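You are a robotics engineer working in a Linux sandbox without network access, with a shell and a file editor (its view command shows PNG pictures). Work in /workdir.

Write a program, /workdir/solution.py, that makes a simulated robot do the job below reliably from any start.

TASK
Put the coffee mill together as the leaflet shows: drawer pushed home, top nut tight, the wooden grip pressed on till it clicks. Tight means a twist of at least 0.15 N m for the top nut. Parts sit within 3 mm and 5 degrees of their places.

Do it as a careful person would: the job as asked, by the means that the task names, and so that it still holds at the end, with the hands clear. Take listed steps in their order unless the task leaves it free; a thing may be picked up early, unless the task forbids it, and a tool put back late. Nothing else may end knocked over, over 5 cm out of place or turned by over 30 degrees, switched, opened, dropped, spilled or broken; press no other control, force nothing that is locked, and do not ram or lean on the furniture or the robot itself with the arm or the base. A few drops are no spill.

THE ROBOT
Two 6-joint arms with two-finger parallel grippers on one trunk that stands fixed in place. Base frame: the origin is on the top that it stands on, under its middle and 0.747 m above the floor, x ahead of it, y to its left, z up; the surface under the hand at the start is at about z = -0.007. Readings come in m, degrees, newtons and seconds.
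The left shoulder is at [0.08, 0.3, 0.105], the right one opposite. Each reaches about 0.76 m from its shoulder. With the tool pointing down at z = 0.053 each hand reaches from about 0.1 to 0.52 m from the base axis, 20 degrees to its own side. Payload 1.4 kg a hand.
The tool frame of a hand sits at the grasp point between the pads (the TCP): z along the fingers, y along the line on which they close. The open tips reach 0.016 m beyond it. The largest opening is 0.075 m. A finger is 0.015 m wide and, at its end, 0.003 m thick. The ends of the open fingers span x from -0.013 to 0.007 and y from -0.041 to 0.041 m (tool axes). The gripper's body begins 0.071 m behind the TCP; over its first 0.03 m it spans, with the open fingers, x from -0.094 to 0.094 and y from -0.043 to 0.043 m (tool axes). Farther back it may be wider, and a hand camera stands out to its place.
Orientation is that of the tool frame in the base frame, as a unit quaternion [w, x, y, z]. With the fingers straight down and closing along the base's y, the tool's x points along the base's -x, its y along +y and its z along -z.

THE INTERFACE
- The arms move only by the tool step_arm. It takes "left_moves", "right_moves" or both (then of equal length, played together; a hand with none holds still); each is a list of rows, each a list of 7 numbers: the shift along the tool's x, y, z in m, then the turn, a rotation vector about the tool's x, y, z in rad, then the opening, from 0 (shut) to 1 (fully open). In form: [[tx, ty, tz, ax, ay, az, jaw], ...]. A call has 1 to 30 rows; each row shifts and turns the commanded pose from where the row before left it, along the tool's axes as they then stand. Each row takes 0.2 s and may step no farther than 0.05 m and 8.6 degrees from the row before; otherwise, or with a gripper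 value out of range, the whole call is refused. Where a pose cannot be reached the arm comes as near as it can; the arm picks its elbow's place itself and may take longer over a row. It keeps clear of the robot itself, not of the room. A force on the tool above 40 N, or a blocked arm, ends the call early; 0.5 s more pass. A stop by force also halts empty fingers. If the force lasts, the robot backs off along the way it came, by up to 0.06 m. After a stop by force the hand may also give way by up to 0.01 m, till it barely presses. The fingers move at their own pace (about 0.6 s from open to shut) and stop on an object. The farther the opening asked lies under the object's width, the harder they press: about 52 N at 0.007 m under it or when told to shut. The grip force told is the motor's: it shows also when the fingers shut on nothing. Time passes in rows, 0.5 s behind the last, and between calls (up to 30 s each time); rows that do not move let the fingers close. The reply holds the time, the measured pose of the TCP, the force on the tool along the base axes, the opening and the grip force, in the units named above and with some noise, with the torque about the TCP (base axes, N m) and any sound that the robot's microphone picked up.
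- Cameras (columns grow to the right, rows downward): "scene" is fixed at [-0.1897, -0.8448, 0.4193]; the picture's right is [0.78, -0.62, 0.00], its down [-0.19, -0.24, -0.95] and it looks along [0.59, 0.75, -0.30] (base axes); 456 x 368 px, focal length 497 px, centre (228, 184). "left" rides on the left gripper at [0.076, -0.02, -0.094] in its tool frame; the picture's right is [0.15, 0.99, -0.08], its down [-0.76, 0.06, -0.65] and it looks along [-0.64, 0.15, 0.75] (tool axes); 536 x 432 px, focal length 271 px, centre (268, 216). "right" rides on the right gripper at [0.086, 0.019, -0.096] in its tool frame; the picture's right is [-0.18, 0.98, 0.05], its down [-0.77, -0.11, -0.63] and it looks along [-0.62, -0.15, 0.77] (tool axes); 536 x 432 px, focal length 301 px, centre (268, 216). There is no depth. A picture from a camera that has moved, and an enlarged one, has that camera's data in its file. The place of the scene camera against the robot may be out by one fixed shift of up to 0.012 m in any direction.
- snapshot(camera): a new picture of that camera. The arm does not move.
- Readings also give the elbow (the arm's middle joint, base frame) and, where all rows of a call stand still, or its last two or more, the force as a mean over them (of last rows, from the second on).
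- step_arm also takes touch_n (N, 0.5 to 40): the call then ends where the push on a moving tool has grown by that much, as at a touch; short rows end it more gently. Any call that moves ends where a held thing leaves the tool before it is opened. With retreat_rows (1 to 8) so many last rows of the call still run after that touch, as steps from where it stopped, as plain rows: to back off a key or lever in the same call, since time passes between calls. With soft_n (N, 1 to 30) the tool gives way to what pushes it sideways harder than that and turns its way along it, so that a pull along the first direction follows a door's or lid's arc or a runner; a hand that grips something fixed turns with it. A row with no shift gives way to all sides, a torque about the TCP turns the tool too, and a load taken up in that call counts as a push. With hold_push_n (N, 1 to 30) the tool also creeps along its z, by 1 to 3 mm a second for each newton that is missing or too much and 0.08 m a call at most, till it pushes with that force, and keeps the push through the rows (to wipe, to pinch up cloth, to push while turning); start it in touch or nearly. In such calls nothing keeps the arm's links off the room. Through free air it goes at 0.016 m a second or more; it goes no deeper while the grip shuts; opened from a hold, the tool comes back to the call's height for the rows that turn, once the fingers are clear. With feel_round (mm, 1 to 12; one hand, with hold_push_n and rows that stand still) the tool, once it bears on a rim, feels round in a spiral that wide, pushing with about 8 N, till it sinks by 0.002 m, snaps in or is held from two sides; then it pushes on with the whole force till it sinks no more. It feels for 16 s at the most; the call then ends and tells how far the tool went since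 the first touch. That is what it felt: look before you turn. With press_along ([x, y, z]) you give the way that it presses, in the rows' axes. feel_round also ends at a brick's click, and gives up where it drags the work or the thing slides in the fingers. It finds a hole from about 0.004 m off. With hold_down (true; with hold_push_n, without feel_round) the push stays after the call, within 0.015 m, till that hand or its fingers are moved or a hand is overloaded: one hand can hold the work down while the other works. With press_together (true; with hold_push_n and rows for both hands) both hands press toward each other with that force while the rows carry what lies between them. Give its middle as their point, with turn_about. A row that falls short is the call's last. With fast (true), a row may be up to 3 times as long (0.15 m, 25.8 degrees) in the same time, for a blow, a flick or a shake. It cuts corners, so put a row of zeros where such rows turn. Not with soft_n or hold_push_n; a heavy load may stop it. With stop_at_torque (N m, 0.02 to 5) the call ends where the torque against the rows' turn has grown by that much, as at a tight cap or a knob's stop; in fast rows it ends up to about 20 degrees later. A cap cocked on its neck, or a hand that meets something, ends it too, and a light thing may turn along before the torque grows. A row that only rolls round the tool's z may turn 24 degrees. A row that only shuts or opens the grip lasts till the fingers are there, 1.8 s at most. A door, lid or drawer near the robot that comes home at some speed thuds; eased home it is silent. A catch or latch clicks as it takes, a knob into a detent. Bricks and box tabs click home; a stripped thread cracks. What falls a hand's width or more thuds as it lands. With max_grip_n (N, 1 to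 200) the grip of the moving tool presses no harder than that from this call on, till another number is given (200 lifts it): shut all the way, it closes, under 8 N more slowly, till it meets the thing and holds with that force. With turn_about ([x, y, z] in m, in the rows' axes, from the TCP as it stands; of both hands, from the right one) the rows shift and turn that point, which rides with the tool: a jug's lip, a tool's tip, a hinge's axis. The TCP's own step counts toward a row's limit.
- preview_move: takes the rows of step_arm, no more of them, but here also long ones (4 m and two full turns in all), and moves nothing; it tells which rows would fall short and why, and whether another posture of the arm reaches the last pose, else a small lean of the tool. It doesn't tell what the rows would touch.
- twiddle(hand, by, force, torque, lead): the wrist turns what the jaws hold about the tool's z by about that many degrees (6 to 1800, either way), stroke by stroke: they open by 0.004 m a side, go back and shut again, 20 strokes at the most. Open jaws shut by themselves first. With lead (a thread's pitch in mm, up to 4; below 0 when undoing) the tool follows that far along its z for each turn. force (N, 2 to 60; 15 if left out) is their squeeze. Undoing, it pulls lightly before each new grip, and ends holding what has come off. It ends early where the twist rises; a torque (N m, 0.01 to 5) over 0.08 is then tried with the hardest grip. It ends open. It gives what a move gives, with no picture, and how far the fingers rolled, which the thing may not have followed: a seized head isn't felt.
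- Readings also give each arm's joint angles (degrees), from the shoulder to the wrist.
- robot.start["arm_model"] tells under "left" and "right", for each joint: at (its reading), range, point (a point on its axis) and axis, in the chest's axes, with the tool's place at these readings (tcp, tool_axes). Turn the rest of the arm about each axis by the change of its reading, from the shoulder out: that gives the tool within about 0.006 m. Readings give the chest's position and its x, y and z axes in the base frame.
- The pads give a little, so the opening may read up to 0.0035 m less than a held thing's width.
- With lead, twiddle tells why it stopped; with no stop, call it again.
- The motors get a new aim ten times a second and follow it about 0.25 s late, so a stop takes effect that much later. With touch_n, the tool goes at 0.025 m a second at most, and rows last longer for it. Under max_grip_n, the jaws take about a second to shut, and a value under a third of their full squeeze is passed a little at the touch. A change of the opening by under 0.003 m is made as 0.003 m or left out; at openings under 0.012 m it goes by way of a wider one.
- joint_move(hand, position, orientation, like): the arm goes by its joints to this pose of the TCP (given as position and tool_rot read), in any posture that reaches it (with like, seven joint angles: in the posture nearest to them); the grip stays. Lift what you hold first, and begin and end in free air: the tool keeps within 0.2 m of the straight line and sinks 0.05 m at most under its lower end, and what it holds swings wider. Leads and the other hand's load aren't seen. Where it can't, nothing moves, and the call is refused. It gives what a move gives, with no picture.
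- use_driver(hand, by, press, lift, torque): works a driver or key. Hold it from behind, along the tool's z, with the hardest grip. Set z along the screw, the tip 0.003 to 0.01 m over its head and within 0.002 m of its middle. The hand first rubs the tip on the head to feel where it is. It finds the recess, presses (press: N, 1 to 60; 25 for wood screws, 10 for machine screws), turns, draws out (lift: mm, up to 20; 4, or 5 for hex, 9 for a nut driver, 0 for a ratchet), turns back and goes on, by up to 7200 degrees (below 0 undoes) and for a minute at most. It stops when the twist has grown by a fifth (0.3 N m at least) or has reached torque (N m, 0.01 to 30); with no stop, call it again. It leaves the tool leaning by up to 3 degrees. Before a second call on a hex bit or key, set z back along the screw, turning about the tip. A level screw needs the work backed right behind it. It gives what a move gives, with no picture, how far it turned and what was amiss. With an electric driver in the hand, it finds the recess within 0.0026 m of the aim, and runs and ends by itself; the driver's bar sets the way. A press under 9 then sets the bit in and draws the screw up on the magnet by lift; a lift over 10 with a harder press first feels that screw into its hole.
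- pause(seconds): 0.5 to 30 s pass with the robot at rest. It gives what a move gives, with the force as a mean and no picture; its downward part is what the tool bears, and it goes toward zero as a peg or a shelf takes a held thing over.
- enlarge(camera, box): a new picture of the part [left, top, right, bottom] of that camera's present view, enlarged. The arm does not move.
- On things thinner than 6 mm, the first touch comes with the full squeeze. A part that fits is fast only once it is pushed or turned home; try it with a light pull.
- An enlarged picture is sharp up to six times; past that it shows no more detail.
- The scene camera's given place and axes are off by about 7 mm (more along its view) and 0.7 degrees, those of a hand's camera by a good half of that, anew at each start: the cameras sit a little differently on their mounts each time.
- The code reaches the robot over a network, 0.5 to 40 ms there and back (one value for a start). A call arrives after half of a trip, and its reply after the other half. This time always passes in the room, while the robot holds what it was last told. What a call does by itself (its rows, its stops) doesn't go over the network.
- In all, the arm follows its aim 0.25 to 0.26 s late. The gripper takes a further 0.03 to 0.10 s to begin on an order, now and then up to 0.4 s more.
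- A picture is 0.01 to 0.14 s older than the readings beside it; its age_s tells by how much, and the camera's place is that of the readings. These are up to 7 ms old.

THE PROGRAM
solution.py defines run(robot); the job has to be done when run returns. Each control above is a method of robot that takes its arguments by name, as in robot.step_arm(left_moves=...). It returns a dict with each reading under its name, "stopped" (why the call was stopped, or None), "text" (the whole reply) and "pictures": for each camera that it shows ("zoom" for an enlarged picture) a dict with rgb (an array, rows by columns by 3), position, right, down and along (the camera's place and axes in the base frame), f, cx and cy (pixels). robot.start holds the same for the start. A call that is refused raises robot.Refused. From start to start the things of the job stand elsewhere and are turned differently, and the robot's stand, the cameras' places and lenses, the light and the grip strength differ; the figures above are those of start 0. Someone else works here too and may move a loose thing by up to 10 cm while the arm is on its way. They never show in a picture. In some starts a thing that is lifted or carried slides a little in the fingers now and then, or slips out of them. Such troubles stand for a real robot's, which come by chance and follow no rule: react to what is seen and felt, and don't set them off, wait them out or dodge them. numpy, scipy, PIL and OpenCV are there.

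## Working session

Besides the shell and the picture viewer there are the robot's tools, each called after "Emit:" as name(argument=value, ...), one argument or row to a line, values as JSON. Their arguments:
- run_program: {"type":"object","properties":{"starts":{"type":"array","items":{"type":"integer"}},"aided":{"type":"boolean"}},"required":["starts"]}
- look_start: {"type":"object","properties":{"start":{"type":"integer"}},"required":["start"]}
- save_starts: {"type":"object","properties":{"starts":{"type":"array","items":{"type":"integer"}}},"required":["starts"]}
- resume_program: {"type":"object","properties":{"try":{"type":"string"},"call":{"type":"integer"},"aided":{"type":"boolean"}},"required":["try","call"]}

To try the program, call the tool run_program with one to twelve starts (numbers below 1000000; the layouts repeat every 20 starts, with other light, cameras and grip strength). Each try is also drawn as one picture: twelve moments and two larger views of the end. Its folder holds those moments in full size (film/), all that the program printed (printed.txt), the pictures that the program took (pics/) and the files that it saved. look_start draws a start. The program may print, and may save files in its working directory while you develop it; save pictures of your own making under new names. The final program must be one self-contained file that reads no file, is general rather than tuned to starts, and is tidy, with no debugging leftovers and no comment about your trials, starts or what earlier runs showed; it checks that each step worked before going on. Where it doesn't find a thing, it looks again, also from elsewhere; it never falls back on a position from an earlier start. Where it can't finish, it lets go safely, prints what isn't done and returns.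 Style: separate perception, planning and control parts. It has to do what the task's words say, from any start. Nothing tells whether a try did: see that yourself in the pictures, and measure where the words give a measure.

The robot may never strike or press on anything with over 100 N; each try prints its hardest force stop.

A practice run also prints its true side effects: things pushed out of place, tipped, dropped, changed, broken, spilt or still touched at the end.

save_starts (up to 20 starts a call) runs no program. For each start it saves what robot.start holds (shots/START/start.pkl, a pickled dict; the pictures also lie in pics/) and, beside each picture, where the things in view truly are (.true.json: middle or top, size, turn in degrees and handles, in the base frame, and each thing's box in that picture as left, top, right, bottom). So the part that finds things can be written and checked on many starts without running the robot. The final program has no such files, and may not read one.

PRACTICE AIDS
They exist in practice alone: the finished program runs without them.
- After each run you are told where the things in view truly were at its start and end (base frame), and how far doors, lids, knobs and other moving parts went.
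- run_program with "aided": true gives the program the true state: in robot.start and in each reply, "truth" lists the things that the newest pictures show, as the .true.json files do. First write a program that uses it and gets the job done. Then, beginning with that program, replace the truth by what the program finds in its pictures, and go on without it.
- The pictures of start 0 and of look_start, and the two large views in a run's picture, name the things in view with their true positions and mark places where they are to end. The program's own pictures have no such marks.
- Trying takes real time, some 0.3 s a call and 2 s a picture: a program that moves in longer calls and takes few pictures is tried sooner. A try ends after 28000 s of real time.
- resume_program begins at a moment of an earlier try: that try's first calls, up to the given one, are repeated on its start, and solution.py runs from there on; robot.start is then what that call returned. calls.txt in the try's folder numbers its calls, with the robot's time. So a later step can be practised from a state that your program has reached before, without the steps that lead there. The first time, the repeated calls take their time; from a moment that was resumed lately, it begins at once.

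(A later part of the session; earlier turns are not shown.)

```bash
cd /workdir && cat src/60_control.py
```

```text
# ---------------------------------------------------------------------------
# Control: moving soft, sticky joints
#
# A joint only moves once its aim is a dead band ahead of it, so every aim is
# led by that much in the sense in which the joint has to go. Slow aims make a
# joint stick and jump; small corrections are therefore given as short pulses.
# ---------------------------------------------------------------------------

DEAD_BAND = np.array([0.45, 0.4, 0.45, 0.6, 0.85, 0.6]) * DEG
DEAD_BAND_PER_LOAD = np.array([0, 0.09, 0.1, 0.5, 0.5, 0]) * DEG  # per N m of gravity torque
DROOP = np.array([0, -0.02, 0.05, 0.1, 0.55, 0]) * DEG  # per N m of gravity torque
STIFFNESS = np.array([80.0, 80.0, 80.0, 15.0, 15.0, 15.0])  # N m per radian
ROW_SHIFT, ROW_TURN, ROWS_PER_CALL = 0.048, 8.3 * DEG, 30
PULSE_SCATTER = np.array([0.14, 0.18, 0.22, 0.12, 0.1, 0.1]) * DEG
SHOULDER = np.eye(6)[1]
STAND = shift([0, 0, 2 * MM]) @ turn(1, -1.1 * DEG)  # the base frame against the table, till that is measured


def read_pose(side, reply):
    pose = shift(reply[f"{side}_position"])
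    pose[:3, :3] = Rotation.from_quat(np.roll(reply[f"{side}_tool_rot"], -1)).as_matrix()
    return pose


def read_joints(side, reply):
    """The joint readings, refined by the tool's pose, which is told more finely."""
    sense = -SIDES[side]
    told = (np.delete(reply[f"{side}_joint angles"], 2) - [0, 0, 0, 0, 90, 0]) * [sense, 1, 1, 1, sense, sense] * DEG
    tool = tool_pose(told)
    weights = np.repeat([9, 0.8], 3)
    miss = pose_error(tool, inverse(ARM_BASES[side]) @ read_pose(side, reply), tool[:3, 3]) * weights
    slopes = jacobian(told, tool[:3, 3]) * weights[:, None]
    return told + np.linalg.solve(slopes.T @ slopes + np.eye(6), slopes.T @ miss)


def told_camera_pose(picture):
    pose = shift(picture["position"])
    axes = np.column_stack([picture[key] for key in ("right", "down", "along")])
    pose[:3, :3] = Rotation.from_matrix(axes).as_matrix()
    return pose


def paced(start, end, speed):
    """Joint angles, one set per row, that ease from start to end at a share of the top speed."""
    poses = tool_pose(np.linspace(start, end, 9))
    steps = np.array([to_twist(step) for step in inverse(poses[:-1]) @ poses[1:]])
    rows = 8 * max(norm(steps[:, :3], axis=1).max() / ROW_SHIFT, norm(steps[:, 3:], axis=1).max() / ROW_TURN)
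    share = np.linspace(0, 1, int(1.5 * rows / speed) + 3)[1:, None]
    return start + (end - start) * share ** 2 * (3 - 2 * share)


class Arm:
    """What the program knows of one arm: where it is and what it was last told."""

    def __init__(self, side, start):
        self.side = side
        mount = inverse(read_pose(side, start)) @ told_camera_pose(start["pictures"][side])
        self.calibration = Calibration(side, STAND @ ARM_BASES[side], mount)
        self.read = self.aim = read_joints(side, start)
        self.rounding = np.eye(4)  # from the aim to the pose that the rows add up to
        self.anchored = False  # whether the aim is exactly known
        self.play = np.zeros(6)  # on which side of its backlash each joint rests
        self.sense = np.zeros(6)  # on which side of its dead band each aim lies
        self.friction = np.ones(6)  # this arm's dead bands against the usual ones
        self.boost = np.full((2, 6), 0.6 * DEG)  # what a pulse needs beyond the dead band, down and up
        self.weight, self.force = 0.0, np.zeros(3)  # what the tool has to carry, and to push with
        self.gap = self.opening = start[f"{side}_grip_width"]
        self.load, self.hold = None, np.eye(4)  # the held body and its pose in the tool frame
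        self.way = []  # the tool poses by which it has come in from free air

    @property
    def q(self):
        return self.calibration.joints(self.read, self.play)

    @property
    def tool(self):
        return self.pose_at(self.q)

    @property
    def shoulder(self):
        return self.calibration.base[:3, 3]

    @property
    def jaw(self):
        return float(np.clip(self.opening / FULL_GAP, 0, 1))

    def pose_at(self, q):
        return self.calibration.base @ tool_pose(q)

    def joints_at(self, pose):
        return joints_for(inverse(self.calibration.base) @ pose)

    def slopes(self, point):
        """How each joint moves a point that rides on the tool, and turns the tool."""
        base = self.calibration.base
        return np.kron(np.eye(2), base[:3, :3]) @ jacobian(self.q, apply(inverse(base), point))

    def load_torques(self, q):
        return (self.force + self.weight * UP) @ jacobian(q, apply(tool_pose(q), PAD))[:3]

    def dead_band(self, q):
        return self.friction * (DEAD_BAND + DEAD_BAND_PER_LOAD * np.abs(gravity_torques(q) - self.load_torques(q)))

    def aim_for(self, q, sense):
        read = q - self.calibration.errors[:6]
        read += q - self.calibration.joints(read, np.where(sense, sense, self.play))
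        return read + sense * self.dead_band(q) - DROOP * gravity_torques(q) + self.load_torques(q) / STIFFNESS

    def aims_along(self, path):
        """The aims that lead the joints along a path."""
        aims, self.sense = [], np.zeros(6)
        for before, q in itertools.pairwise([self.q, *path]):
            self.sense = np.clip(self.sense + (q - before) / (0.15 * DEG), -1, 1)
            aims.append(self.aim_for(q, self.sense))
        return aims

    def rows(self, aims):
        """Rows to a tenth of a millimetre, whose rounding errors don't add up."""
        rows, told = [], tool_pose(self.aim) @ self.rounding
        for goal in tool_pose(np.array(aims)):
            twist = to_twist(inverse(told) @ goal)
            for pose in between(told, goal, 1 + int(max(norm(twist[:3]) / ROW_SHIFT, norm(twist[3:]) / ROW_TURN))):
                rows.append([*to_twist(inverse(told) @ pose).round(4).tolist(), self.jaw])
                told = told @ from_twist(rows[-1])
        self.aim, self.rounding = aims[-1], inverse(goal) @ told
        return rows

    def update(self, reply):
        read = read_joints(self.side, reply)
        change = (read - self.read) * (np.abs(read - self.read) > 0.08 * DEG)
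        self.play = np.where(np.abs(change) > 2 * DEG, self.sense, np.clip(self.play + change / BACKLASH, -1, 1))
        self.read, self.gap = read, reply[f"{self.side}_grip_width"]
        if self.load is not None:
            self.load.pose = self.tool @ self.hold

    def unload(self):
        self.load, self.hold, self.weight = None, np.eye(4), 0.0

    def learn(self):
        """After a move through free air, corrects the dead bands by where the joints came to rest."""
        band, lag = self.dead_band(self.q), self.aim - self.aim_for(self.q, self.sense)
        dbg("learn", self.side[0], lag / DEG, self.sense, self.friction * 10, "w %.1f" % np.linalg.lstsq((jacobian(self.q, apply(tool_pose(self.q), PAD))[2] / STIFFNESS * (abs(self.sense) == 1))[:, None], lag, rcond=None)[0][0], level=4)  #DBG
        surprise = np.clip(self.sense * lag / band, -0.5, 0.5) * (np.abs(self.sense) == 1)
        self.friction = np.clip(self.friction * (1 + 0.1 * surprise), 0.6, 1.7)


class Rig:
    """The robot's two arms and hand cameras."""

    def __init__(self, robot):
        self.robot = robot
        self.arms = [Arm(side, robot.start) for side in SIDES]
        self.reply = robot.start
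        self.clicks = 0  # how many the microphone has picked up

    def send(self, aims, **options):
        """Plays one list of joint aims per arm; all motions come down to this."""
        rows = {arm: arm.rows(some) for arm, some in aims.items()}
        count = max(map(len, rows.values()))
        for arm, some in rows.items():
            some += [[0.0] * 6 + [arm.jaw]] * (count - len(some))
        for first in range(0, count, ROWS_PER_CALL):
            moves = {f"{arm.side}_moves": some[first:first + ROWS_PER_CALL] for arm, some in rows.items()}
            self.reply = self.robot.step_arm(**moves, **options)
            self.clicks += len(re.findall(r"heard:.*(snap|click)", self.reply["text"]))
            stopped = self.reply["stopped"] or "short by" in self.reply["text"] and "stopped short"
            if stopped:
                break
        for arm in self.arms:
            arm.update(self.reply)
        if stopped:
            for arm in self.arms:
                arm.aim, arm.anchored = arm.read, False
            raise Trouble(f"an arm was {stopped}")

    def anchor(self, arm):
        """Sends an arm in free air to where it is, so that its aim is known: at the start, and after a stop."""
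        pose = ARM_BASES[arm.side] @ tool_pose(arm.read)
        quaternion = np.roll(Rotation.from_matrix(pose[:3, :3]).as_quat(), 1)
        with contextlib.suppress(self.robot.Refused):
            self.reply = self.robot.joint_move(hand=arm.side, position=pose[:3, 3].tolist(), orientation=quaternion.tolist(),
                                               like=list(self.reply[f"{arm.side}_joint angles"]))
            arm.aim, arm.rounding, arm.anchored = arm.read, np.eye(4), True
            arm.update(self.reply)
        dbg("anchor", arm.side, arm.anchored)  #DBG

    def drive(self, paths, **options):
        if not all(np.all((path > JOINT_MIN - 3 * DEG) & (path < JOINT_MAX + 3 * DEG)) for path in paths.values()):
            raise Trouble("a pose is out of reach")
        self.send({arm: arm.aims_along(path) for arm, path in paths.items()}, **options)
        dbg_state(self, paths)  #DBG

    def travel(self, routes, speed=0.9):
        """Takes one arm or both through free air, by way of some joint waypoints."""
        self.drive({arm: np.vstack([paced(a, b, speed) for a, b in itertools.pairwise([arm.q, *route])])
                    for arm, route in routes.items()})
        for arm, route in routes.items():
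            arm.learn() if arm.anchored else self.anchor(arm)
            if norm(arm.tool[:3, 3] - arm.pose_at(route[-1])[:3, 3]) > 0.03:
                raise Trouble(f"the {arm.side} arm didn't get where it was sent")

    def slide(self, arm, pose, step=6 * MM):
        """Moves the tool straight to a pose, by so much a row; what it holds turns about its own origin."""
        twist = to_twist(inverse(arm.tool) @ pose)
        count = 1 + int(max(norm(twist[:3]), 0.08 * norm(twist[3:])) / step)
        self.drive({arm: arm.joints_at(between(arm.tool @ arm.hold, pose @ arm.hold, count) @ inverse(arm.hold))})

    def withdraw(self, arm):
        """Backs the tool out alongside the way by which it came in."""
        while len(arm.way) > 1:
            (outer, inner), arm.way = arm.way[-2:], arm.way[:-1]
            leg = unit(outer[:3, 3] - inner[:3, 3])
            left = (outer - arm.tool)[:3, 3] @ leg
            if left > 0:
                self.slide(arm, shift(left * leg) @ arm.tool @ from_twist(to_twist(inverse(inner) @ outer) * [0, 0, 0, 1, 1, 1]), 9 * MM)

    def pulse(self, arm, nudge):
        """Kicks some joints on by a little, and learns how hard a kick each one needs."""
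        before, arm.sense = arm.q, np.sign(nudge)
        side = (nudge > 0).astype(int), np.arange(6)
        peak = arm.aim_for(before + nudge, arm.sense) + arm.sense * arm.boost[side] + 0.3 * nudge
        self.send({arm: [peak, arm.aim_for(before + nudge, np.zeros(6))]})
        short = (before + nudge - arm.q) * arm.sense
        dbg("pulse", nudge / DEG * 10, (arm.q - before) / DEG * 10, arm.boost[side] / DEG * 10, level=4)  #DBG
        gain = np.where(short > 0.7 * np.abs(nudge), 0.22 * DEG, np.clip(0.5 * short, -0.25 * DEG, 0.15 * DEG))
        arm.boost[side] = np.clip(arm.boost[side] + gain, -0.2 * DEG, 1.5 * DEG)

    def trim(self, arm, pose, point, tolerance, tries=12, on_arc=False):
        """Nudges as few joints as will do, till a point on the tool and its turn are within tolerance.

        With `on_arc`, the arc on which the shoulder swings that point counts as the vertical.
        """
        rider = apply(inverse(pose), point)
        for count in range(tries):
            here = apply(arm.tool, rider)
            slopes, measure = arm.slopes(here), np.eye(6)
            if on_arc:
                measure[:2, 2] = -slopes[:2, 1] / slopes[2, 1]
            miss = measure @ pose_error(arm.tool, pose, here) / tolerance
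            slopes = measure @ slopes / tolerance[:, None]
            dbg("trim", count, miss * tolerance / [MM, MM, MM, DEG, DEG, DEG], level=2)  #DBG
            if np.abs(miss).max() < 1:
                return True
            choices = []
            for chosen in list(itertools.product((0, 1), repeat=6))[1:]:
                nudge = np.linalg.lstsq(slopes * chosen, miss, rcond=1e-6)[0] * chosen
                choices.append((norm(miss - slopes @ nudge) ** 2 + norm(slopes * chosen * PULSE_SCATTER) ** 2, nudge))
            nudge = min(choices, key=lambda choice: choice[0])[1]
            if np.abs(nudge).max() > 1.5 * DEG:
                self.drive({arm: np.linspace(arm.q, arm.q + nudge, 3)[1:]})
            else:
                self.pulse(arm, nudge)
        return False

    def relax(self, arm):
        """Takes the aim back to where the arm is, so that it pushes on nothing."""
        arm.force = np.zeros(3)
        self.drive({arm: np.array([arm.q] * 2)})

    def set_gap(self, arm, opening, squeeze=200):
        arm.opening = opening
        self.drive({arm: np.array([arm.q] * (3 if opening else 6))}, max_grip_n=squeeze)

    def twist(self, arm):
        """The torque that works against a clockwise turn about the vertical, with the joints' friction."""
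        return self.reply[f"{arm.side}_wrist_torque"][2]

    def view(self, arm, picture=None):
        return View(picture or self.robot.start["pictures"][arm.side], arm.calibration, arm.read, arm.play, arm.gap)

    def sees(self, arm, points):
        whole = self.view(arm)
        pixels, depth = whole.project(np.array([points]))
        return np.mean((sample(whole.open_area(), pixels) == 255) & (depth > 0) & (depth < 0.5)) > 0.4

    def look(self, arm, points=None):
        """A picture from a hand's camera; with points, an enlarged one of just those."""
        if points is None:
            return self.view(arm, self.robot.snapshot(camera=arm.side)["pictures"][arm.side])
        whole = self.view(arm)
        pixels = np.clip(whole.project(points)[0], 0, whole.size)
        half = whole.size * np.clip((np.ptp(pixels, axis=0) / whole.size).max() * 1.1 + 0.06, 1 / 6, 1) / 2
        middle = np.clip((pixels.min(0) + pixels.max(0)) / 2, half, whole.size - half)
        box = np.r_[middle - half, middle + half].round().astype(int).tolist()
        return self.view(arm, self.robot.enlarge(camera=arm.side, box=box)["pictures"]["zoom"])
```

```bash
cd /workdir && cat src/64_handling.py
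```

```text
# ---------------------------------------------------------------------------
# Control: looking for parts, taking them and letting them go
# ---------------------------------------------------------------------------

SURVEY = np.array([
    [0, 0, 80, 75, 0, 0], [40, -25, 100, 80, 15, 80], [35, -25, 110, 80, -50, 100], [5, -10, 105, 75, -40, 105],
    [5, -30, 115, 75, -60, 100], [-50, -20, 65, 80, -30, 105], [-65, -20, 110, 75, -60, 75], [-25, -10, 95, 45, 0, 0],
    [60, -15, 95, 75, 10, -65], [50, -20, 75, 80, -5, -105], [45, -35, 110, 75, -5, -110], [55, -30, 105, 80, 20, -90],
    [40, -10, 95, 75, 40, -95], [50, 15, 70, 75, 45, -105], [40, -5, 45, 75, 60, -105], [-5, 10, 75, 80, 50, -100],
    [-5, -15, 90, 80, 60, -100], [-20, -35, 110, 75, 50, -100], [-25, -25, 100, 80, 15, -105],
    [15, -35, 120, 80, 30, -105], [50, -35, 125, 65, 60, -90], [45, 0, 100, 40, 50, -100]]) * DEG
PARKED = np.array([5, -25, 90, 78, 0, 0]) * DEG


def mirrored(arm, q):
    """The left arm's joint angles, or their mirror image for the right arm."""
    sign = SIDES[arm.side]
    return q * [sign, 1, 1, 1, sign, sign]


class Handler:
    """Moves the arms about the scene, and keeps the scene up to date."""

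    def __init__(self, robot):
        self.rig, self.scene = Rig(robot), Scene()
        self.arms, self.parts = self.rig.arms, self.scene.parts
        self.planner = Planner(self.scene, self.arms)

    def free_arms(self):
        return [arm for arm in self.arms if arm.load is None]

    def held_parts(self):
        return [self.scene.name_of(arm.load) for arm in self.arms if arm.load is not None]

    def loose_parts(self):
        """The parts that rest on the table by themselves."""
        return [name for name, body in self.parts.items() if body not in self.scene.stack
                and name not in self.held_parts() and body.skin()[:, 2].min() < 4 * MM]

    # Getting about

    def go(self, arm, q, opening=None):
        """Takes an arm to a posture; the other one makes way if it has to."""
        self.rig.withdraw(arm)
        other = self.planner.other(arm)
        if opening is not None:
            arm.opening = opening
        if apart(cover(arm, q, arm.opening), cover(other, other.q, other.gap)) < 8 * MM:
            self.park(other)
        try:
            route = self.planner.route(arm, q)
        except Trouble:
            self.park(other)
            route = self.planner.route(arm, q, 8 * MM)
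        self.rig.travel({arm: route})

    def park(self, arm):
        self.rig.withdraw(arm)
        self.rig.travel({arm: self.planner.route(arm, mirrored(arm, PARKED))})

    def enter(self, arm, way, opening=None):
        """Takes an arm to the beginning of a way in, which it will also leave by."""
        self.go(arm, arm.joints_at(way[0]), opening)
        arm.way = way

    def watch(self, arm, tools, points, elevation=25 * DEG):
        """Takes the other arm clear of this arm's way through some tool poses, to see the points from another side."""
        helper, q = self.planner.other(arm), arm.joints_at(tools)
        swept = cover(arm, np.vstack([np.linspace(q[0], q[1], 6), q[2:]]), FULL_GAP)
        own = unit((tools[-1] @ arm.calibration.mount)[:3, 3] - tools[-1, :3, 3])
        blockers = [*self.scene.stack, *gripper_bodies(tools[-1], 0.03)]
        self.go(helper, self.planner.viewpoint(helper, points, 0.27, elevation, lambda ways: -4 * (ways @ own) ** 2,
                                               blockers, swept), 0)

    # Looking

    def survey(self):
        """Looks the table over with both hands' cameras, calibrates the arms, and finds the parts and all else."""
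        rig, scene = self.rig, self.scene
        views = [rig.look(arm) for arm in self.arms]
        rig.travel({arm: [arm.joints_at(lifted(arm.tool, 0.035) @ turn(1, -4 * DEG))] for arm in self.arms})
        for count, q in enumerate(SURVEY):
            for arm in self.arms:
                arm.opening = FULL_GAP * (count < 2)
            rig.travel({arm: [mirrored(arm, q)] for arm in self.arms})
            views += [rig.look(arm) for arm in self.arms]
        points = calibrate(views)
        scene.lost = set(LOOKS)
        scene.search_lost(EdgeVolume(views, WORK_AREA))
        if len(scene.parts) < 3:
            raise Trouble("the mill's parts aren't on the table")
        points = apply(scene.level(views, [arm.calibration for arm in self.arms]), points)
        scene.room = Room(views, points, list(self.parts.values()))

    def find_lost(self):
        """Looks for the lost parts: where they may have dropped in, around where they were, and all over the table."""
        scene = self.scene
        for look in (self.look_in_seat, self.look_around, self.look_everywhere):
            for name in LOOKS:
                if name in scene.lost and (name in self.parts or look == self.look_everywhere):
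                    look(name)
        scene.room.admit(self.parts.values())

    def look_in_seat(self, name):
        body = self.parts[name]
        for seat in seats_for(name, self.parts):
            last_seen, body.pose = body.pose, seat
            if refit_fallen(self.scene, name, self.close_up(body.corners(1.5), 0.22, 35 * DEG)):
                self.scene.lost.discard(name)
                self.scene.stack += [body] * in_place(name, self.parts)
                return
            body.pose = last_seen

    def look_around(self, name):
        spot, views = self.parts[name].middle() * [1, 1, 0.3], []
        for arm in self.arms:
            self.park(arm)
        for arm in self.free_arms():
            for way in apply(turn(2, heading(arm.shoulder - spot) + np.array([-1.4, 0, 1.4])), [1, 0, 0]):
                self.go(arm, self.planner.viewpoint(arm, [spot], 0.33, 55 * DEG, lambda ways: 5 * ways @ way, floor=0.16), 0)
                views.append(self.rig.look(arm))
            self.park(arm)
        self.pick_out(EdgeVolume(views, spot[:2] + [[-0.2], [0.2]]))

    def look_everywhere(self, name):
        self.pick_out(self.overview())
        if name in self.scene.lost:
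            raise Trouble(f"can't find the {name}")

    def review(self):
        """Looks whether the loose parts are still where they were, and notes where those are that have gone."""
        scene, volume = self.scene, self.overview()
        for name in self.loose_parts():
            before = [(thing, thing.pose) for thing in (*self.parts.values(), *volume.views)]
            views = nearest_views(volume.views, self.parts[name].middle(), 6)
            if len(views) > 1 and not refit_standing(scene, name, views):
                scene.lose(name)
            restore(before)
        self.pick_out(volume)
        scene.lost.clear()

    def overview(self):
        views = []
        for arm in self.free_arms():
            postures = mirrored(arm, SURVEY)
            for q in postures[self.planner.clearance(arm, postures, 0) > 25 * MM]:
                self.go(arm, q, 0)
                views.append(self.rig.look(arm))
            self.park(arm)
        return EdgeVolume(views, WORK_AREA)

    def pick_out(self, volume):
        """Searches some pictures for the lost parts, and takes a closer look at each find."""
        dbg_mark(self, volume)  #DBG
        for name in self.scene.search_lost(volume):
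            views = self.close_up(self.parts[name].corners(1.5), 0.3, 50 * DEG, floor=0.16)
            if not refit_standing(self.scene, name, views, 0.1):
                self.scene.lose(name)

    def close_up(self, points, distance, elevation, floor=0.06):
        for arm in self.free_arms():
            self.go(arm, self.planner.viewpoint(arm, points, distance, elevation, None, self.scene.stack, floor=floor), 0)
        return self.views(self.free_arms()[0], points)

    def views(self, arm, points):
        """Close pictures of some points from this arm's camera, and from the other one if it sees them."""
        other = self.planner.other(arm)
        views = [self.rig.look(a, points) for a in (arm, other) if a is arm or self.rig.sees(a, points)]
        for view, onlooker in zip(views, (other, arm)):
            view.others = gripper_bodies(onlooker.tool, onlooker.gap)
        return views

    def confirm(self, arm, name):
        """Checks that a part on the table is still where it was, and refines its pose."""
        body = self.parts[name]
        before = body.skin()
        if not refit_standing(self.scene, name, self.views(arm, np.vstack([b.corners() for b in self.scene.group(name)]))):
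            raise self.scene.lose(name)
        if norm(body.skin() - before, axis=1).max() > 8 * MM:
            raise Trouble(f"the {name} has shifted")

    def sight(self, arm, focus=()):
        """Refines how the held part sits in the hand and, with points to focus on there, where the mill is."""
        name = self.scene.name_of(arm.load)
        views = self.views(arm, np.vstack([arm.load.corners(), *focus]))
        seen = refit_held(self.scene, name, apply(arm.tool, PAD), views, len(focus) > 0)
        arm.hold = inverse(arm.tool) @ arm.load.pose
        if not seen:
            raise Trouble(f"the {name} doesn't show in the hand as it should")

    # Taking and letting go

    def take(self, name, transfer):
        rig, arm, body = self.rig, transfer.arm, self.parts[name]
        dbg("take", name, arm.side, transfer.cost, arm.joints_at(np.concatenate([[body.pose], transfer.stations[[0, -1]]]) @ transfer.grasp).ravel() / DEG)  #DBG
        tool = body.pose @ transfer.grasp
        height = hover_height(body, tool)
        self.enter(arm, lifted(tool, np.array([height, 0])), opening_for(transfer.width))
        self.confirm(arm, name)
        tool = lifted(body.pose @ transfer.grasp, height - 5 * MM)
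        rig.trim(arm, tool, apply(tool, PAD), spread(2, 4, 2, 2))
        rig.slide(arm, lifted(body.pose @ transfer.grasp, 3 * MM))
        self.confirm(arm, name)
        self.close_on(arm, name, body.pose @ transfer.grasp, transfer.width)
        arm.weight = WEIGHTS.get(name, 0.0)
        rig.withdraw(arm)
        self.sight(arm)

    def close_on(self, arm, name, tool, width):
        pad = apply(tool, PAD)
        self.rig.trim(arm, tool, pad, spread(1.2, 1.2, 1, 1))
        self.rig.set_gap(arm, 0)
        dbg("gap", arm.gap / MM, width / MM)  #DBG
        if not max(width - 4.5 * MM, 1 * MM) < arm.gap < width + 3 * MM:
            raise Trouble(f"the fingers missed the {name}")
        arm.load, arm.hold = self.parts[name], inverse(arm.tool) @ self.parts[name].pose
        arm.hold[1, 3] -= apply(inverse(arm.tool), pad)[1]

    def fetch(self, name, transfer, focus, elevation=25 * DEG):
        """Brings a part to the first station of its transfer, while the other camera watches some points."""
        arm, body = transfer.arm, self.parts[name]
        self.watch(arm, np.concatenate([[body.pose], transfer.stations]) @ transfer.grasp, focus, elevation)
        if self.rig.sees(self.planner.other(arm), self.parts["mill"].corners()) and arm.load is not self.parts["mill"]:
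            self.confirm(self.planner.other(arm), "mill")
        if arm.load is None:
            self.take(name, transfer)
        self.enter(arm, transfer.stations @ inverse(arm.hold))

    def bring(self, arm, pose, point, tolerance, tries=12, on_arc=False):
        """Trims the held part to a pose; the tolerance holds at a point (mm) of the part."""
        return self.rig.trim(arm, pose @ inverse(arm.hold), arm.load.at(pose).point(point), tolerance, tries, on_arc)

    def release(self, arm):
        arm.weight = 0.0
        self.rig.relax(arm)
        arm.unload()
        self.rig.set_gap(arm, opening_for(arm.gap - 4 * MM))

    def carry(self, name, transfer):
        """Moves a part to another place on the table."""
        arm, body, place = transfer.arm, self.parts[name], transfer.stations[-1]
        self.fetch(name, transfer, body.at(place).corners(), 40 * DEG)
        self.sight(arm)
        self.rig.slide(arm, lifted(place, 9 * MM) @ inverse(arm.hold))
        self.bring(arm, lifted(place, 7 * MM), (0, 0, 0), spread(3, 3, 1.5, 2))
        self.rig.slide(arm, lifted(place, -3 * MM) @ inverse(arm.hold), 3 * MM)
        self.release(arm)
        body.pose = settled(body.at(aligned(body.pose, place[:3, 2])))
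        if not lying(body):
            self.scene.fallen.discard(name)
        self.rig.withdraw(arm)
        self.confirm(arm, name)

    def recover(self):
        """Brings the arms back into free air after something went wrong, and notes what they have lost."""
        for arm in self.arms:
            self.rig.relax(arm)
            if arm.load is not None and arm.gap < 1 * MM:
                self.scene.lose(self.scene.name_of(arm.load))
                arm.unload()
            if arm.load is None and arm.gap > arm.opening + 2 * MM:
                self.release(arm)
            self.rig.withdraw(arm)
```

```bash
cd /workdir && cat src/70_job.py
```

```text
# ---------------------------------------------------------------------------
# The job
# ---------------------------------------------------------------------------

ATTEMPTS = 9
EASY_ENOUGH = 4.0  # a transfer that costs more is worth setting the part down somewhere better first
DRAWER_ENTRY = [(100.5, 3.3), (96, 3.3), (94, 0), (91, 1)]  # out and up (mm): against the lintel, onto the sill, in
DRAWER_BALANCE = 38.5  # mm; a drawer that is let go farther out tips down
YAW_SEARCH = {"ring": 4 * DEG, "crank": 12 * DEG}  # how far to turn a keyed part that doesn't drop in
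LET_GO = {name: (2.6, 6.5) for name in SEATED} | {  # from how high (mm) a part is left to drop home: at first, and at last
    "ring": (5, 6), "nut": (2, 2.5)}
SNUG, TIGHT = 0.07, 0.42  # N m beyond the wrist's friction
NUT_DROP = 0.27 * MM  # per stroke


class Assembly(Handler):
    """The leaflet's steps. Each one raises Trouble unless it has seen or felt that it worked."""

    def steps(self):
        mounting = {name: (f"put the {name} on", self.mount, name) for name in SEATED}
        return [("put the drawer in", self.insert_drawer), ("push the drawer home", self.push_drawer),
                *list(mounting.values())[:-1], ("tighten the nut", self.tighten_nut), mounting["grip"],
                ("press the grip till it clicks", self.press_grip), ("check that the drawer is home", self.push_drawer)]

    def attempt(self, title, step, *arguments):
        for count in range(ATTEMPTS):
            dbg_mark(self, title)  #DBG
            try:
                self.planner.whim = 0.5 * max(count - 1, 0)
                if count:
                    self.recover()
                if self.scene.lost:
                    self.find_lost()
                elif count in (3, 6):
                    self.review()
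                return step(*arguments)
            except Trouble as trouble:
                print(f"To {title}: {trouble}.")
                dbg("TROUBLE", trouble)  #DBG
        raise Trouble(f"it didn't work in {ATTEMPTS} attempts")

    def finish(self):
        """Sets down whatever is held and takes both hands away."""
        with contextlib.suppress(Trouble):
            self.recover()
            for name in self.held_parts():
                site = aligned(settled(self.parts["mill"]), UP)
                self.carry(name, planned(self.planner.mill_move(site) if name == "mill" else self.planner.aside(name, site)))
        for arm in self.arms * 2:
            with contextlib.suppress(Trouble):
                self.park(arm)

    # Making room

    def make_room(self):
        """Brings the mill to where both arms can work on it, and moves the parts that are in the way there."""
        fixed = {"holder", "shaft"}
        for _ in range(10):
            site, in_way = self.planner.site(fixed)
            held = self.held_parts()
            name = [*held, *in_way, "mill"][0]
            if name != "mill":
                move = self.planner.aside(name, site)
                self.carry(name, move) if move else fixed.add(name)
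            elif held or not np.allclose(site, self.parts["mill"].pose):
                self.carry(name, planned(self.planner.mill_move(site)))
            else:
                return

    def plan_fitting(self, name):
        """The transfer to a part's place; if that is awkward, the part is first set down where it is easier."""
        for _ in range(3):
            transfer = self.planner.fitting(name)
            if transfer and (transfer.cost < EASY_ENOUGH or len(self.scene.group(name)) > 1):
                return transfer
            move = self.planner.aside(name, self.parts["mill"].pose)
            if move is None or transfer and transfer.cost < move.cost:
                return planned(transfer)
            self.carry(name, move)
        return planned(self.planner.fitting(name))

    # The drawer

    def drawer_out(self):
        return drawer_out(self.parts["mill"], self.parts["drawer"].pose)

    def front(self):
        return self.parts["mill"].point([(x, -56, z) for x in (-45, 0, 45) for z in (15, 60)])

    def insert_drawer(self):
        rig, mill, drawer = self.rig, self.parts["mill"], self.parts["drawer"]
        if drawer in self.scene.stack:
            return
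        if "drawer" not in self.held_parts():
            self.make_room()
        transfer = self.plan_fitting("drawer")
        arm = transfer.arm
        self.fetch("drawer", transfer, self.front())
        self.sight(arm, mill.corners())
        rig.slide(arm, drawer_pose(mill, 108, 3) @ inverse(arm.hold))
        for entry in [[(104, 3.5)]] + [DRAWER_ENTRY] * 4:
            self.sight(arm, self.front())
            dbg("out", self.drawer_out(), dbg_true("drawer"))  #DBG
            if self.drawer_out() < DRAWER_LENGTH - 2:
                break
            for out, up in entry:
                self.bring(arm, drawer_pose(mill, out, up), (0, DRAWER_LENGTH, 16), spread(1, 0.7, 1, 1), 12 if out > 100 else 2)
        for out in (70, 34, 30):
            rig.slide(arm, drawer_pose(mill, out, 1.5) @ inverse(arm.hold), 4 * MM)
            self.sight(arm, self.front())
            dbg("out", self.drawer_out(), out, dbg_true("drawer"))  #DBG
            if self.drawer_out() > out + 10:
                raise Trouble("the drawer is stuck")
            if self.drawer_out() < DRAWER_BALANCE:
                break
        self.release(arm)
        self.scene.stack.append(drawer)

    def push_drawer(self):
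        mill, drawer = self.parts["mill"], self.parts["drawer"]
        self.insert_drawer()
        for force in (1.5, 3, 5, None):
            push = planned(self.planner.push())
            arm, helper = push.arm, self.planner.other(push.arm)
            self.rig.withdraw(arm)
            self.watch(arm, push.stations, self.front())
            self.inspect(helper, "drawer")
            dbg("out", self.drawer_out(), dbg_true("drawer"))  #DBG
            if self.drawer_out() < 1.2:
                return
            if force is None:
                raise Trouble("the drawer doesn't go home")
            self.enter(arm, push.stations, push.width)
            self.inspect(arm, "drawer")
            way = drawer_pose(mill, [self.drawer_out() + 8, 0, -2], [misplacement("drawer", self.parts)[1] / MM, 0, 0]) @ push.grasp
            self.rig.slide(arm, way[0])
            self.rig.trim(arm, way[0], way[0, :3, 3], spread(1.2, 2, 2, 2))
            self.rig.slide(arm, way[1], 3 * MM)
            arm.force = force * mill.pose[:3, 1]
            self.rig.slide(arm, way[2], 1 * MM)
            self.rig.relax(arm)
            drawer.pose = drawer_pose(mill, 0)

    # The parts on the shaft

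    def inspect(self, arm, name, **scan):
        """Refines the pose of a part on the mill."""
        body = self.parts[name]
        if not refit_mounted(self.scene, name, self.views(arm, body.corners(1.3)), **scan):
            raise self.scene.lose(name)

    def mount(self, name):
        body, mill = self.parts[name], self.parts["mill"]
        if body in self.scene.stack:
            return
        if name == "crank":
            self.find_flats()
        transfer = self.plan_fitting(name)
        arm, yaw = transfer.arm, yaw_on(mill, transfer.stations[-1])
        self.fetch(name, transfer, self.around_gate(name))
        for station in transfer.stations[1:-1]:
            self.rig.slide(arm, station @ inverse(arm.hold))
        self.seat(arm, name, yaw)
        self.release(arm)
        self.inspect(arm, name)
        dbg("placed", name, np.array(misplacement(name, self.parts)) / [MM, MM, DEG], dbg_true(name))  #DBG
        if not in_place(name, self.parts):
            raise Trouble(f"the {name} doesn't sit right")
        self.scene.stack.append(body)

    def around_gate(self, name):
        top = self.parts["mill"].point((0, 0, SEAT_TOP + 15)) if GATES[name][1] == "mill" else self.parts[GATES[name][1]].point(GATES[name][2])
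        reach = 0.04 if GATES[name][1] == "mill" else 0.02
        return top + np.array(list(itertools.product((-reach, reach), (-reach, reach), (-0.02, 0.005))))

    def seat(self, arm, name, yaw):
        """Lowers the held part till it is seen to rest in its place."""
        for count, offset in enumerate((0, 0, 1, -1, 2, -2) if name in YAW_SEARCH else (0, 0, 0, 0)):
            turned = yaw + offset * YAW_SEARCH.get(name, 0)
            if self.over_gate(name) > -2 * MM:
                self.thread(arm, name, turned)
            else:
                higher = lifted(place_for(name, self.parts, turned), misplacement(name, self.parts)[1] + 3 * MM)
                self.rig.slide(arm, higher @ inverse(arm.hold), 3 * MM)
                self.bring(arm, higher, (0, 0, GATES[name][0]), spread(0.6, 1.5, 0.8, 1.5))
            if self.over_gate(name) < -2 * MM:
                self.sink(arm, name, turned)
            self.sight(arm, self.around_gate(name))
            self.rig.relax(arm)
            dbg("seat", name, np.array(misplacement(name, self.parts)) / [MM, MM, DEG], dbg_true(name))  #DBG
            if misplacement(name, self.parts)[1] < np.interp(count, (0, 2), LET_GO[name]) * MM:
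                return
        raise Trouble(f"the {name} doesn't go down")

    def over_gate(self, name):
        return (self.parts[name].pose - gate_for(name, self.parts, 0))[2, 3]

    def thread(self, arm, name, yaw):
        """Lines the held part up just over its gate, and swings it through with the shoulder alone."""
        body, mouth = arm.load, (0, 0, GATES[name][0])
        for height in (42 * MM, 7 * MM) if name == "shaft" and self.over_gate(name) > 0.04 else (7 * MM,):
            self.sight(arm, self.around_gate(name))
            pose = lifted(gate_for(name, self.parts, yaw), height)
            if norm(pose[:3, 3] - body.pose[:3, 3]) > 6 * MM:
                self.rig.slide(arm, pose @ inverse(arm.hold))
            self.bring(arm, pose, mouth, spread(1.5, 2.5, 1, 1))
        self.sight(arm, self.around_gate(name))
        arc = arm.slopes(body.point(mouth))[:3, 1]
        self.bring(arm, shift(arc / arc[2] * 2.5 * MM) @ gate_for(name, self.parts, yaw), mouth, spread(0.45, 1.5, 0.8, 1), on_arc=True)
        self.rig.drive({arm: np.linspace(arm.q, arm.q - SHOULDER * (self.over_gate(name) + 6 * MM) / arc[2], 5)[1:]})
        dbg("gate", (body.pose - gate_for(name, self.parts, yaw))[:3, 3] / MM, dbg_true(name))  #DBG

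    def sink(self, arm, name, yaw):
        """Slides the held part down for as long as it goes, and leaves it lightly pressed."""
        place = place_for(name, self.parts, yaw)
        while True:
            before = misplacement(name, self.parts)[1]
            height = max(before - 16 * MM, -5 * MM)
            self.rig.slide(arm, lifted(place, height) @ inverse(arm.hold), 3 * MM)
            dbg("down", (arm.load.pose - place)[:3, 3] / MM)  #DBG
            if height < -4 * MM or before - misplacement(name, self.parts)[1] < 9 * MM:
                return

    def find_flats(self):
        """Finds how the hexagon at the top of the shaft is turned."""
        points = self.parts["shaft"].point(list(itertools.product((-12, 12), (-12, 12), (112, 142))))
        if not refit_flats(self.scene, self.close_up(points, 0.17, 30 * DEG)):
            raise self.scene.lose("mill")
        dbg("flats", yaw_on(self.parts["mill"], self.parts["shaft"].pose) / DEG % 60, dbg_true("shaft"))  #DBG

    # The nut and the grip

    def tighten_nut(self):
        """One hand stands in the crank's way; the other turns the nut, stroke by stroke, till its twist is high."""
        self.mount("nut")
        rig, nut, crank = self.rig, self.parts["nut"], self.parts["crank"]
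        work = planned(self.planner.nut_work())
        arm, helper = work.arm, self.planner.other(work.arm)
        rig.withdraw(arm)
        self.enter(helper, work.post, 0)
        rig.slide(helper, work.post[1])
        self.enter(arm, lifted(nut_tools(nut, work.yaw + STROKE[0], work.pitch), np.array([35 * MM, 0])), opening_for(23 * MM))
        self.inspect(arm, "nut")
        rig.slide(arm, nut_tools(nut, work.yaw + STROKE[0], work.pitch))
        twists = []
        while len(twists) < 4 or twists[-1] < np.median(twists) + SNUG or misplacement("nut", self.parts)[1] > -4.5 * MM:
            twists.append(self.stroke(work, 15))
            nut.pose = lifted(nut.pose, -NUT_DROP)
            if len(twists) % 4 == 0:
                self.inspect(arm, "crank", yaws=ALL_ROUND * (len(twists) == 4))
                self.inspect(arm, "nut")
            dbg("stroke", len(twists), twists[-1], np.array(misplacement("nut", self.parts)) / [MM, MM, DEG], dbg_true("nut"))  #DBG
            if len(twists) > 40:
                raise Trouble("the nut doesn't run down")
        for _ in range(8):
            if self.stroke(work, 200, np.median(twists)) > np.median(twists) + TIGHT:
                break
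        else:
            raise Trouble("the nut doesn't get tight")
        self.inspect(arm, "nut")
        rig.withdraw(arm)
        rig.withdraw(helper)
        self.inspect(helper, "crank")

    def stroke(self, work, squeeze, friction=None):
        """Grips the nut, turns it, lets go and turns back; returns the twist that was felt.

        With the wrist's friction known, it goes bit by bit and ends early when the nut is tight. Both hands then
        push with what the twist takes, so that the mill isn't shoved.
        """
        rig, arm, helper, nut = self.rig, work.arm, self.planner.other(work.arm), self.parts["nut"]
        tools = nut_tools(nut, work.yaw + STROKE, work.pitch)
        path = arm.joints_at(tools)
        rig.trim(arm, tools[0], apply(tools[0], PAD), spread(1.2, 1.2, 1.5, 3), tries=6)
        rig.set_gap(arm, 0, squeeze)
        if abs(arm.gap - 23 * MM * nut.scale) > 2.5 * MM:
            raise Trouble("the fingers missed the nut")
        if friction is None:
            rig.drive({arm: path[1:]})
        else:
            for k in range(1, len(path)):
                rig.drive({arm: np.vstack([np.linspace(path[k - 1], path[k], 4)[1:], path[[k, k]]]),
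                           helper: helper.joints_at(work.post[[1, 1]])})
                twist = rig.twist(arm) - friction
                dbg("hard", k, twist, rig.twist(helper), np.array(rig.reply[helper.side + "_ft_force"]))  #DBG
                if twist > TIGHT:
                    break
                helper.force = max(twist, 0) / POST_RADIUS * apply(turn(2, work.azimuth), [0, 1, 0])
                arm.force = -helper.force
            path = path[:k + 1]
        twist = rig.twist(arm)
        arm.force = helper.force = np.zeros(3)
        rig.drive({arm: np.array([arm.q] * 2), helper: np.array([helper.q] * 2)})
        rig.set_gap(arm, opening_for(23 * MM))
        rig.drive({arm: path[-2::-1]})
        return twist

    def press_grip(self):
        """Squeezes the grip and the crank's end together between the fingers, so that the mill bears nothing."""
        self.mount("grip")
        rig, clamp = self.rig, planned(self.planner.clamp())
        arm, crank = clamp.arm, self.parts["crank"]
        rig.withdraw(arm)
        self.watch(arm, clamp.stations, self.parts["grip"].corners())
        self.enter(arm, clamp.stations, FULL_GAP)
        self.inspect(arm, "grip")
        tool = crank.pose @ clamp.grasp
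        rig.slide(arm, tool)
        rig.trim(arm, tool, apply(tool, PAD), spread(1.2, 1.2, 2, 2))
        clicks = rig.clicks
        for squeeze in (10, 25, 45, 200):
            rig.set_gap(arm, 0, squeeze)
            dbg("squeeze", squeeze, arm.gap / MM / crank.scale, rig.clicks)  #DBG
            if rig.clicks > clicks:
                break
        home = rig.clicks > clicks or 41.5 * MM < arm.gap / crank.scale < 43 * MM
        rig.set_gap(arm, FULL_GAP)
        rig.withdraw(arm)
        self.inspect(arm, "grip")
        if not home or not in_place("grip", self.parts):
            raise Trouble("the grip didn't click home")


def planned(plan):
    if plan is None:
        raise Trouble("neither arm can get at it")
    return plan


def run(robot):
    job = Assembly(robot)
    to_do = job.steps()
    try:
        job.survey()
        while to_do:
            job.attempt(*to_do[0])
            del to_do[0]
    except (Trouble, robot.Refused) as trouble:
        print(f"Giving up: {trouble}.")
    if job.scene.room is not None:
        job.finish()
    print("Not done: " + "; ".join(step[0] for step in to_do) + "." if to_do else "The mill is put together.")
```

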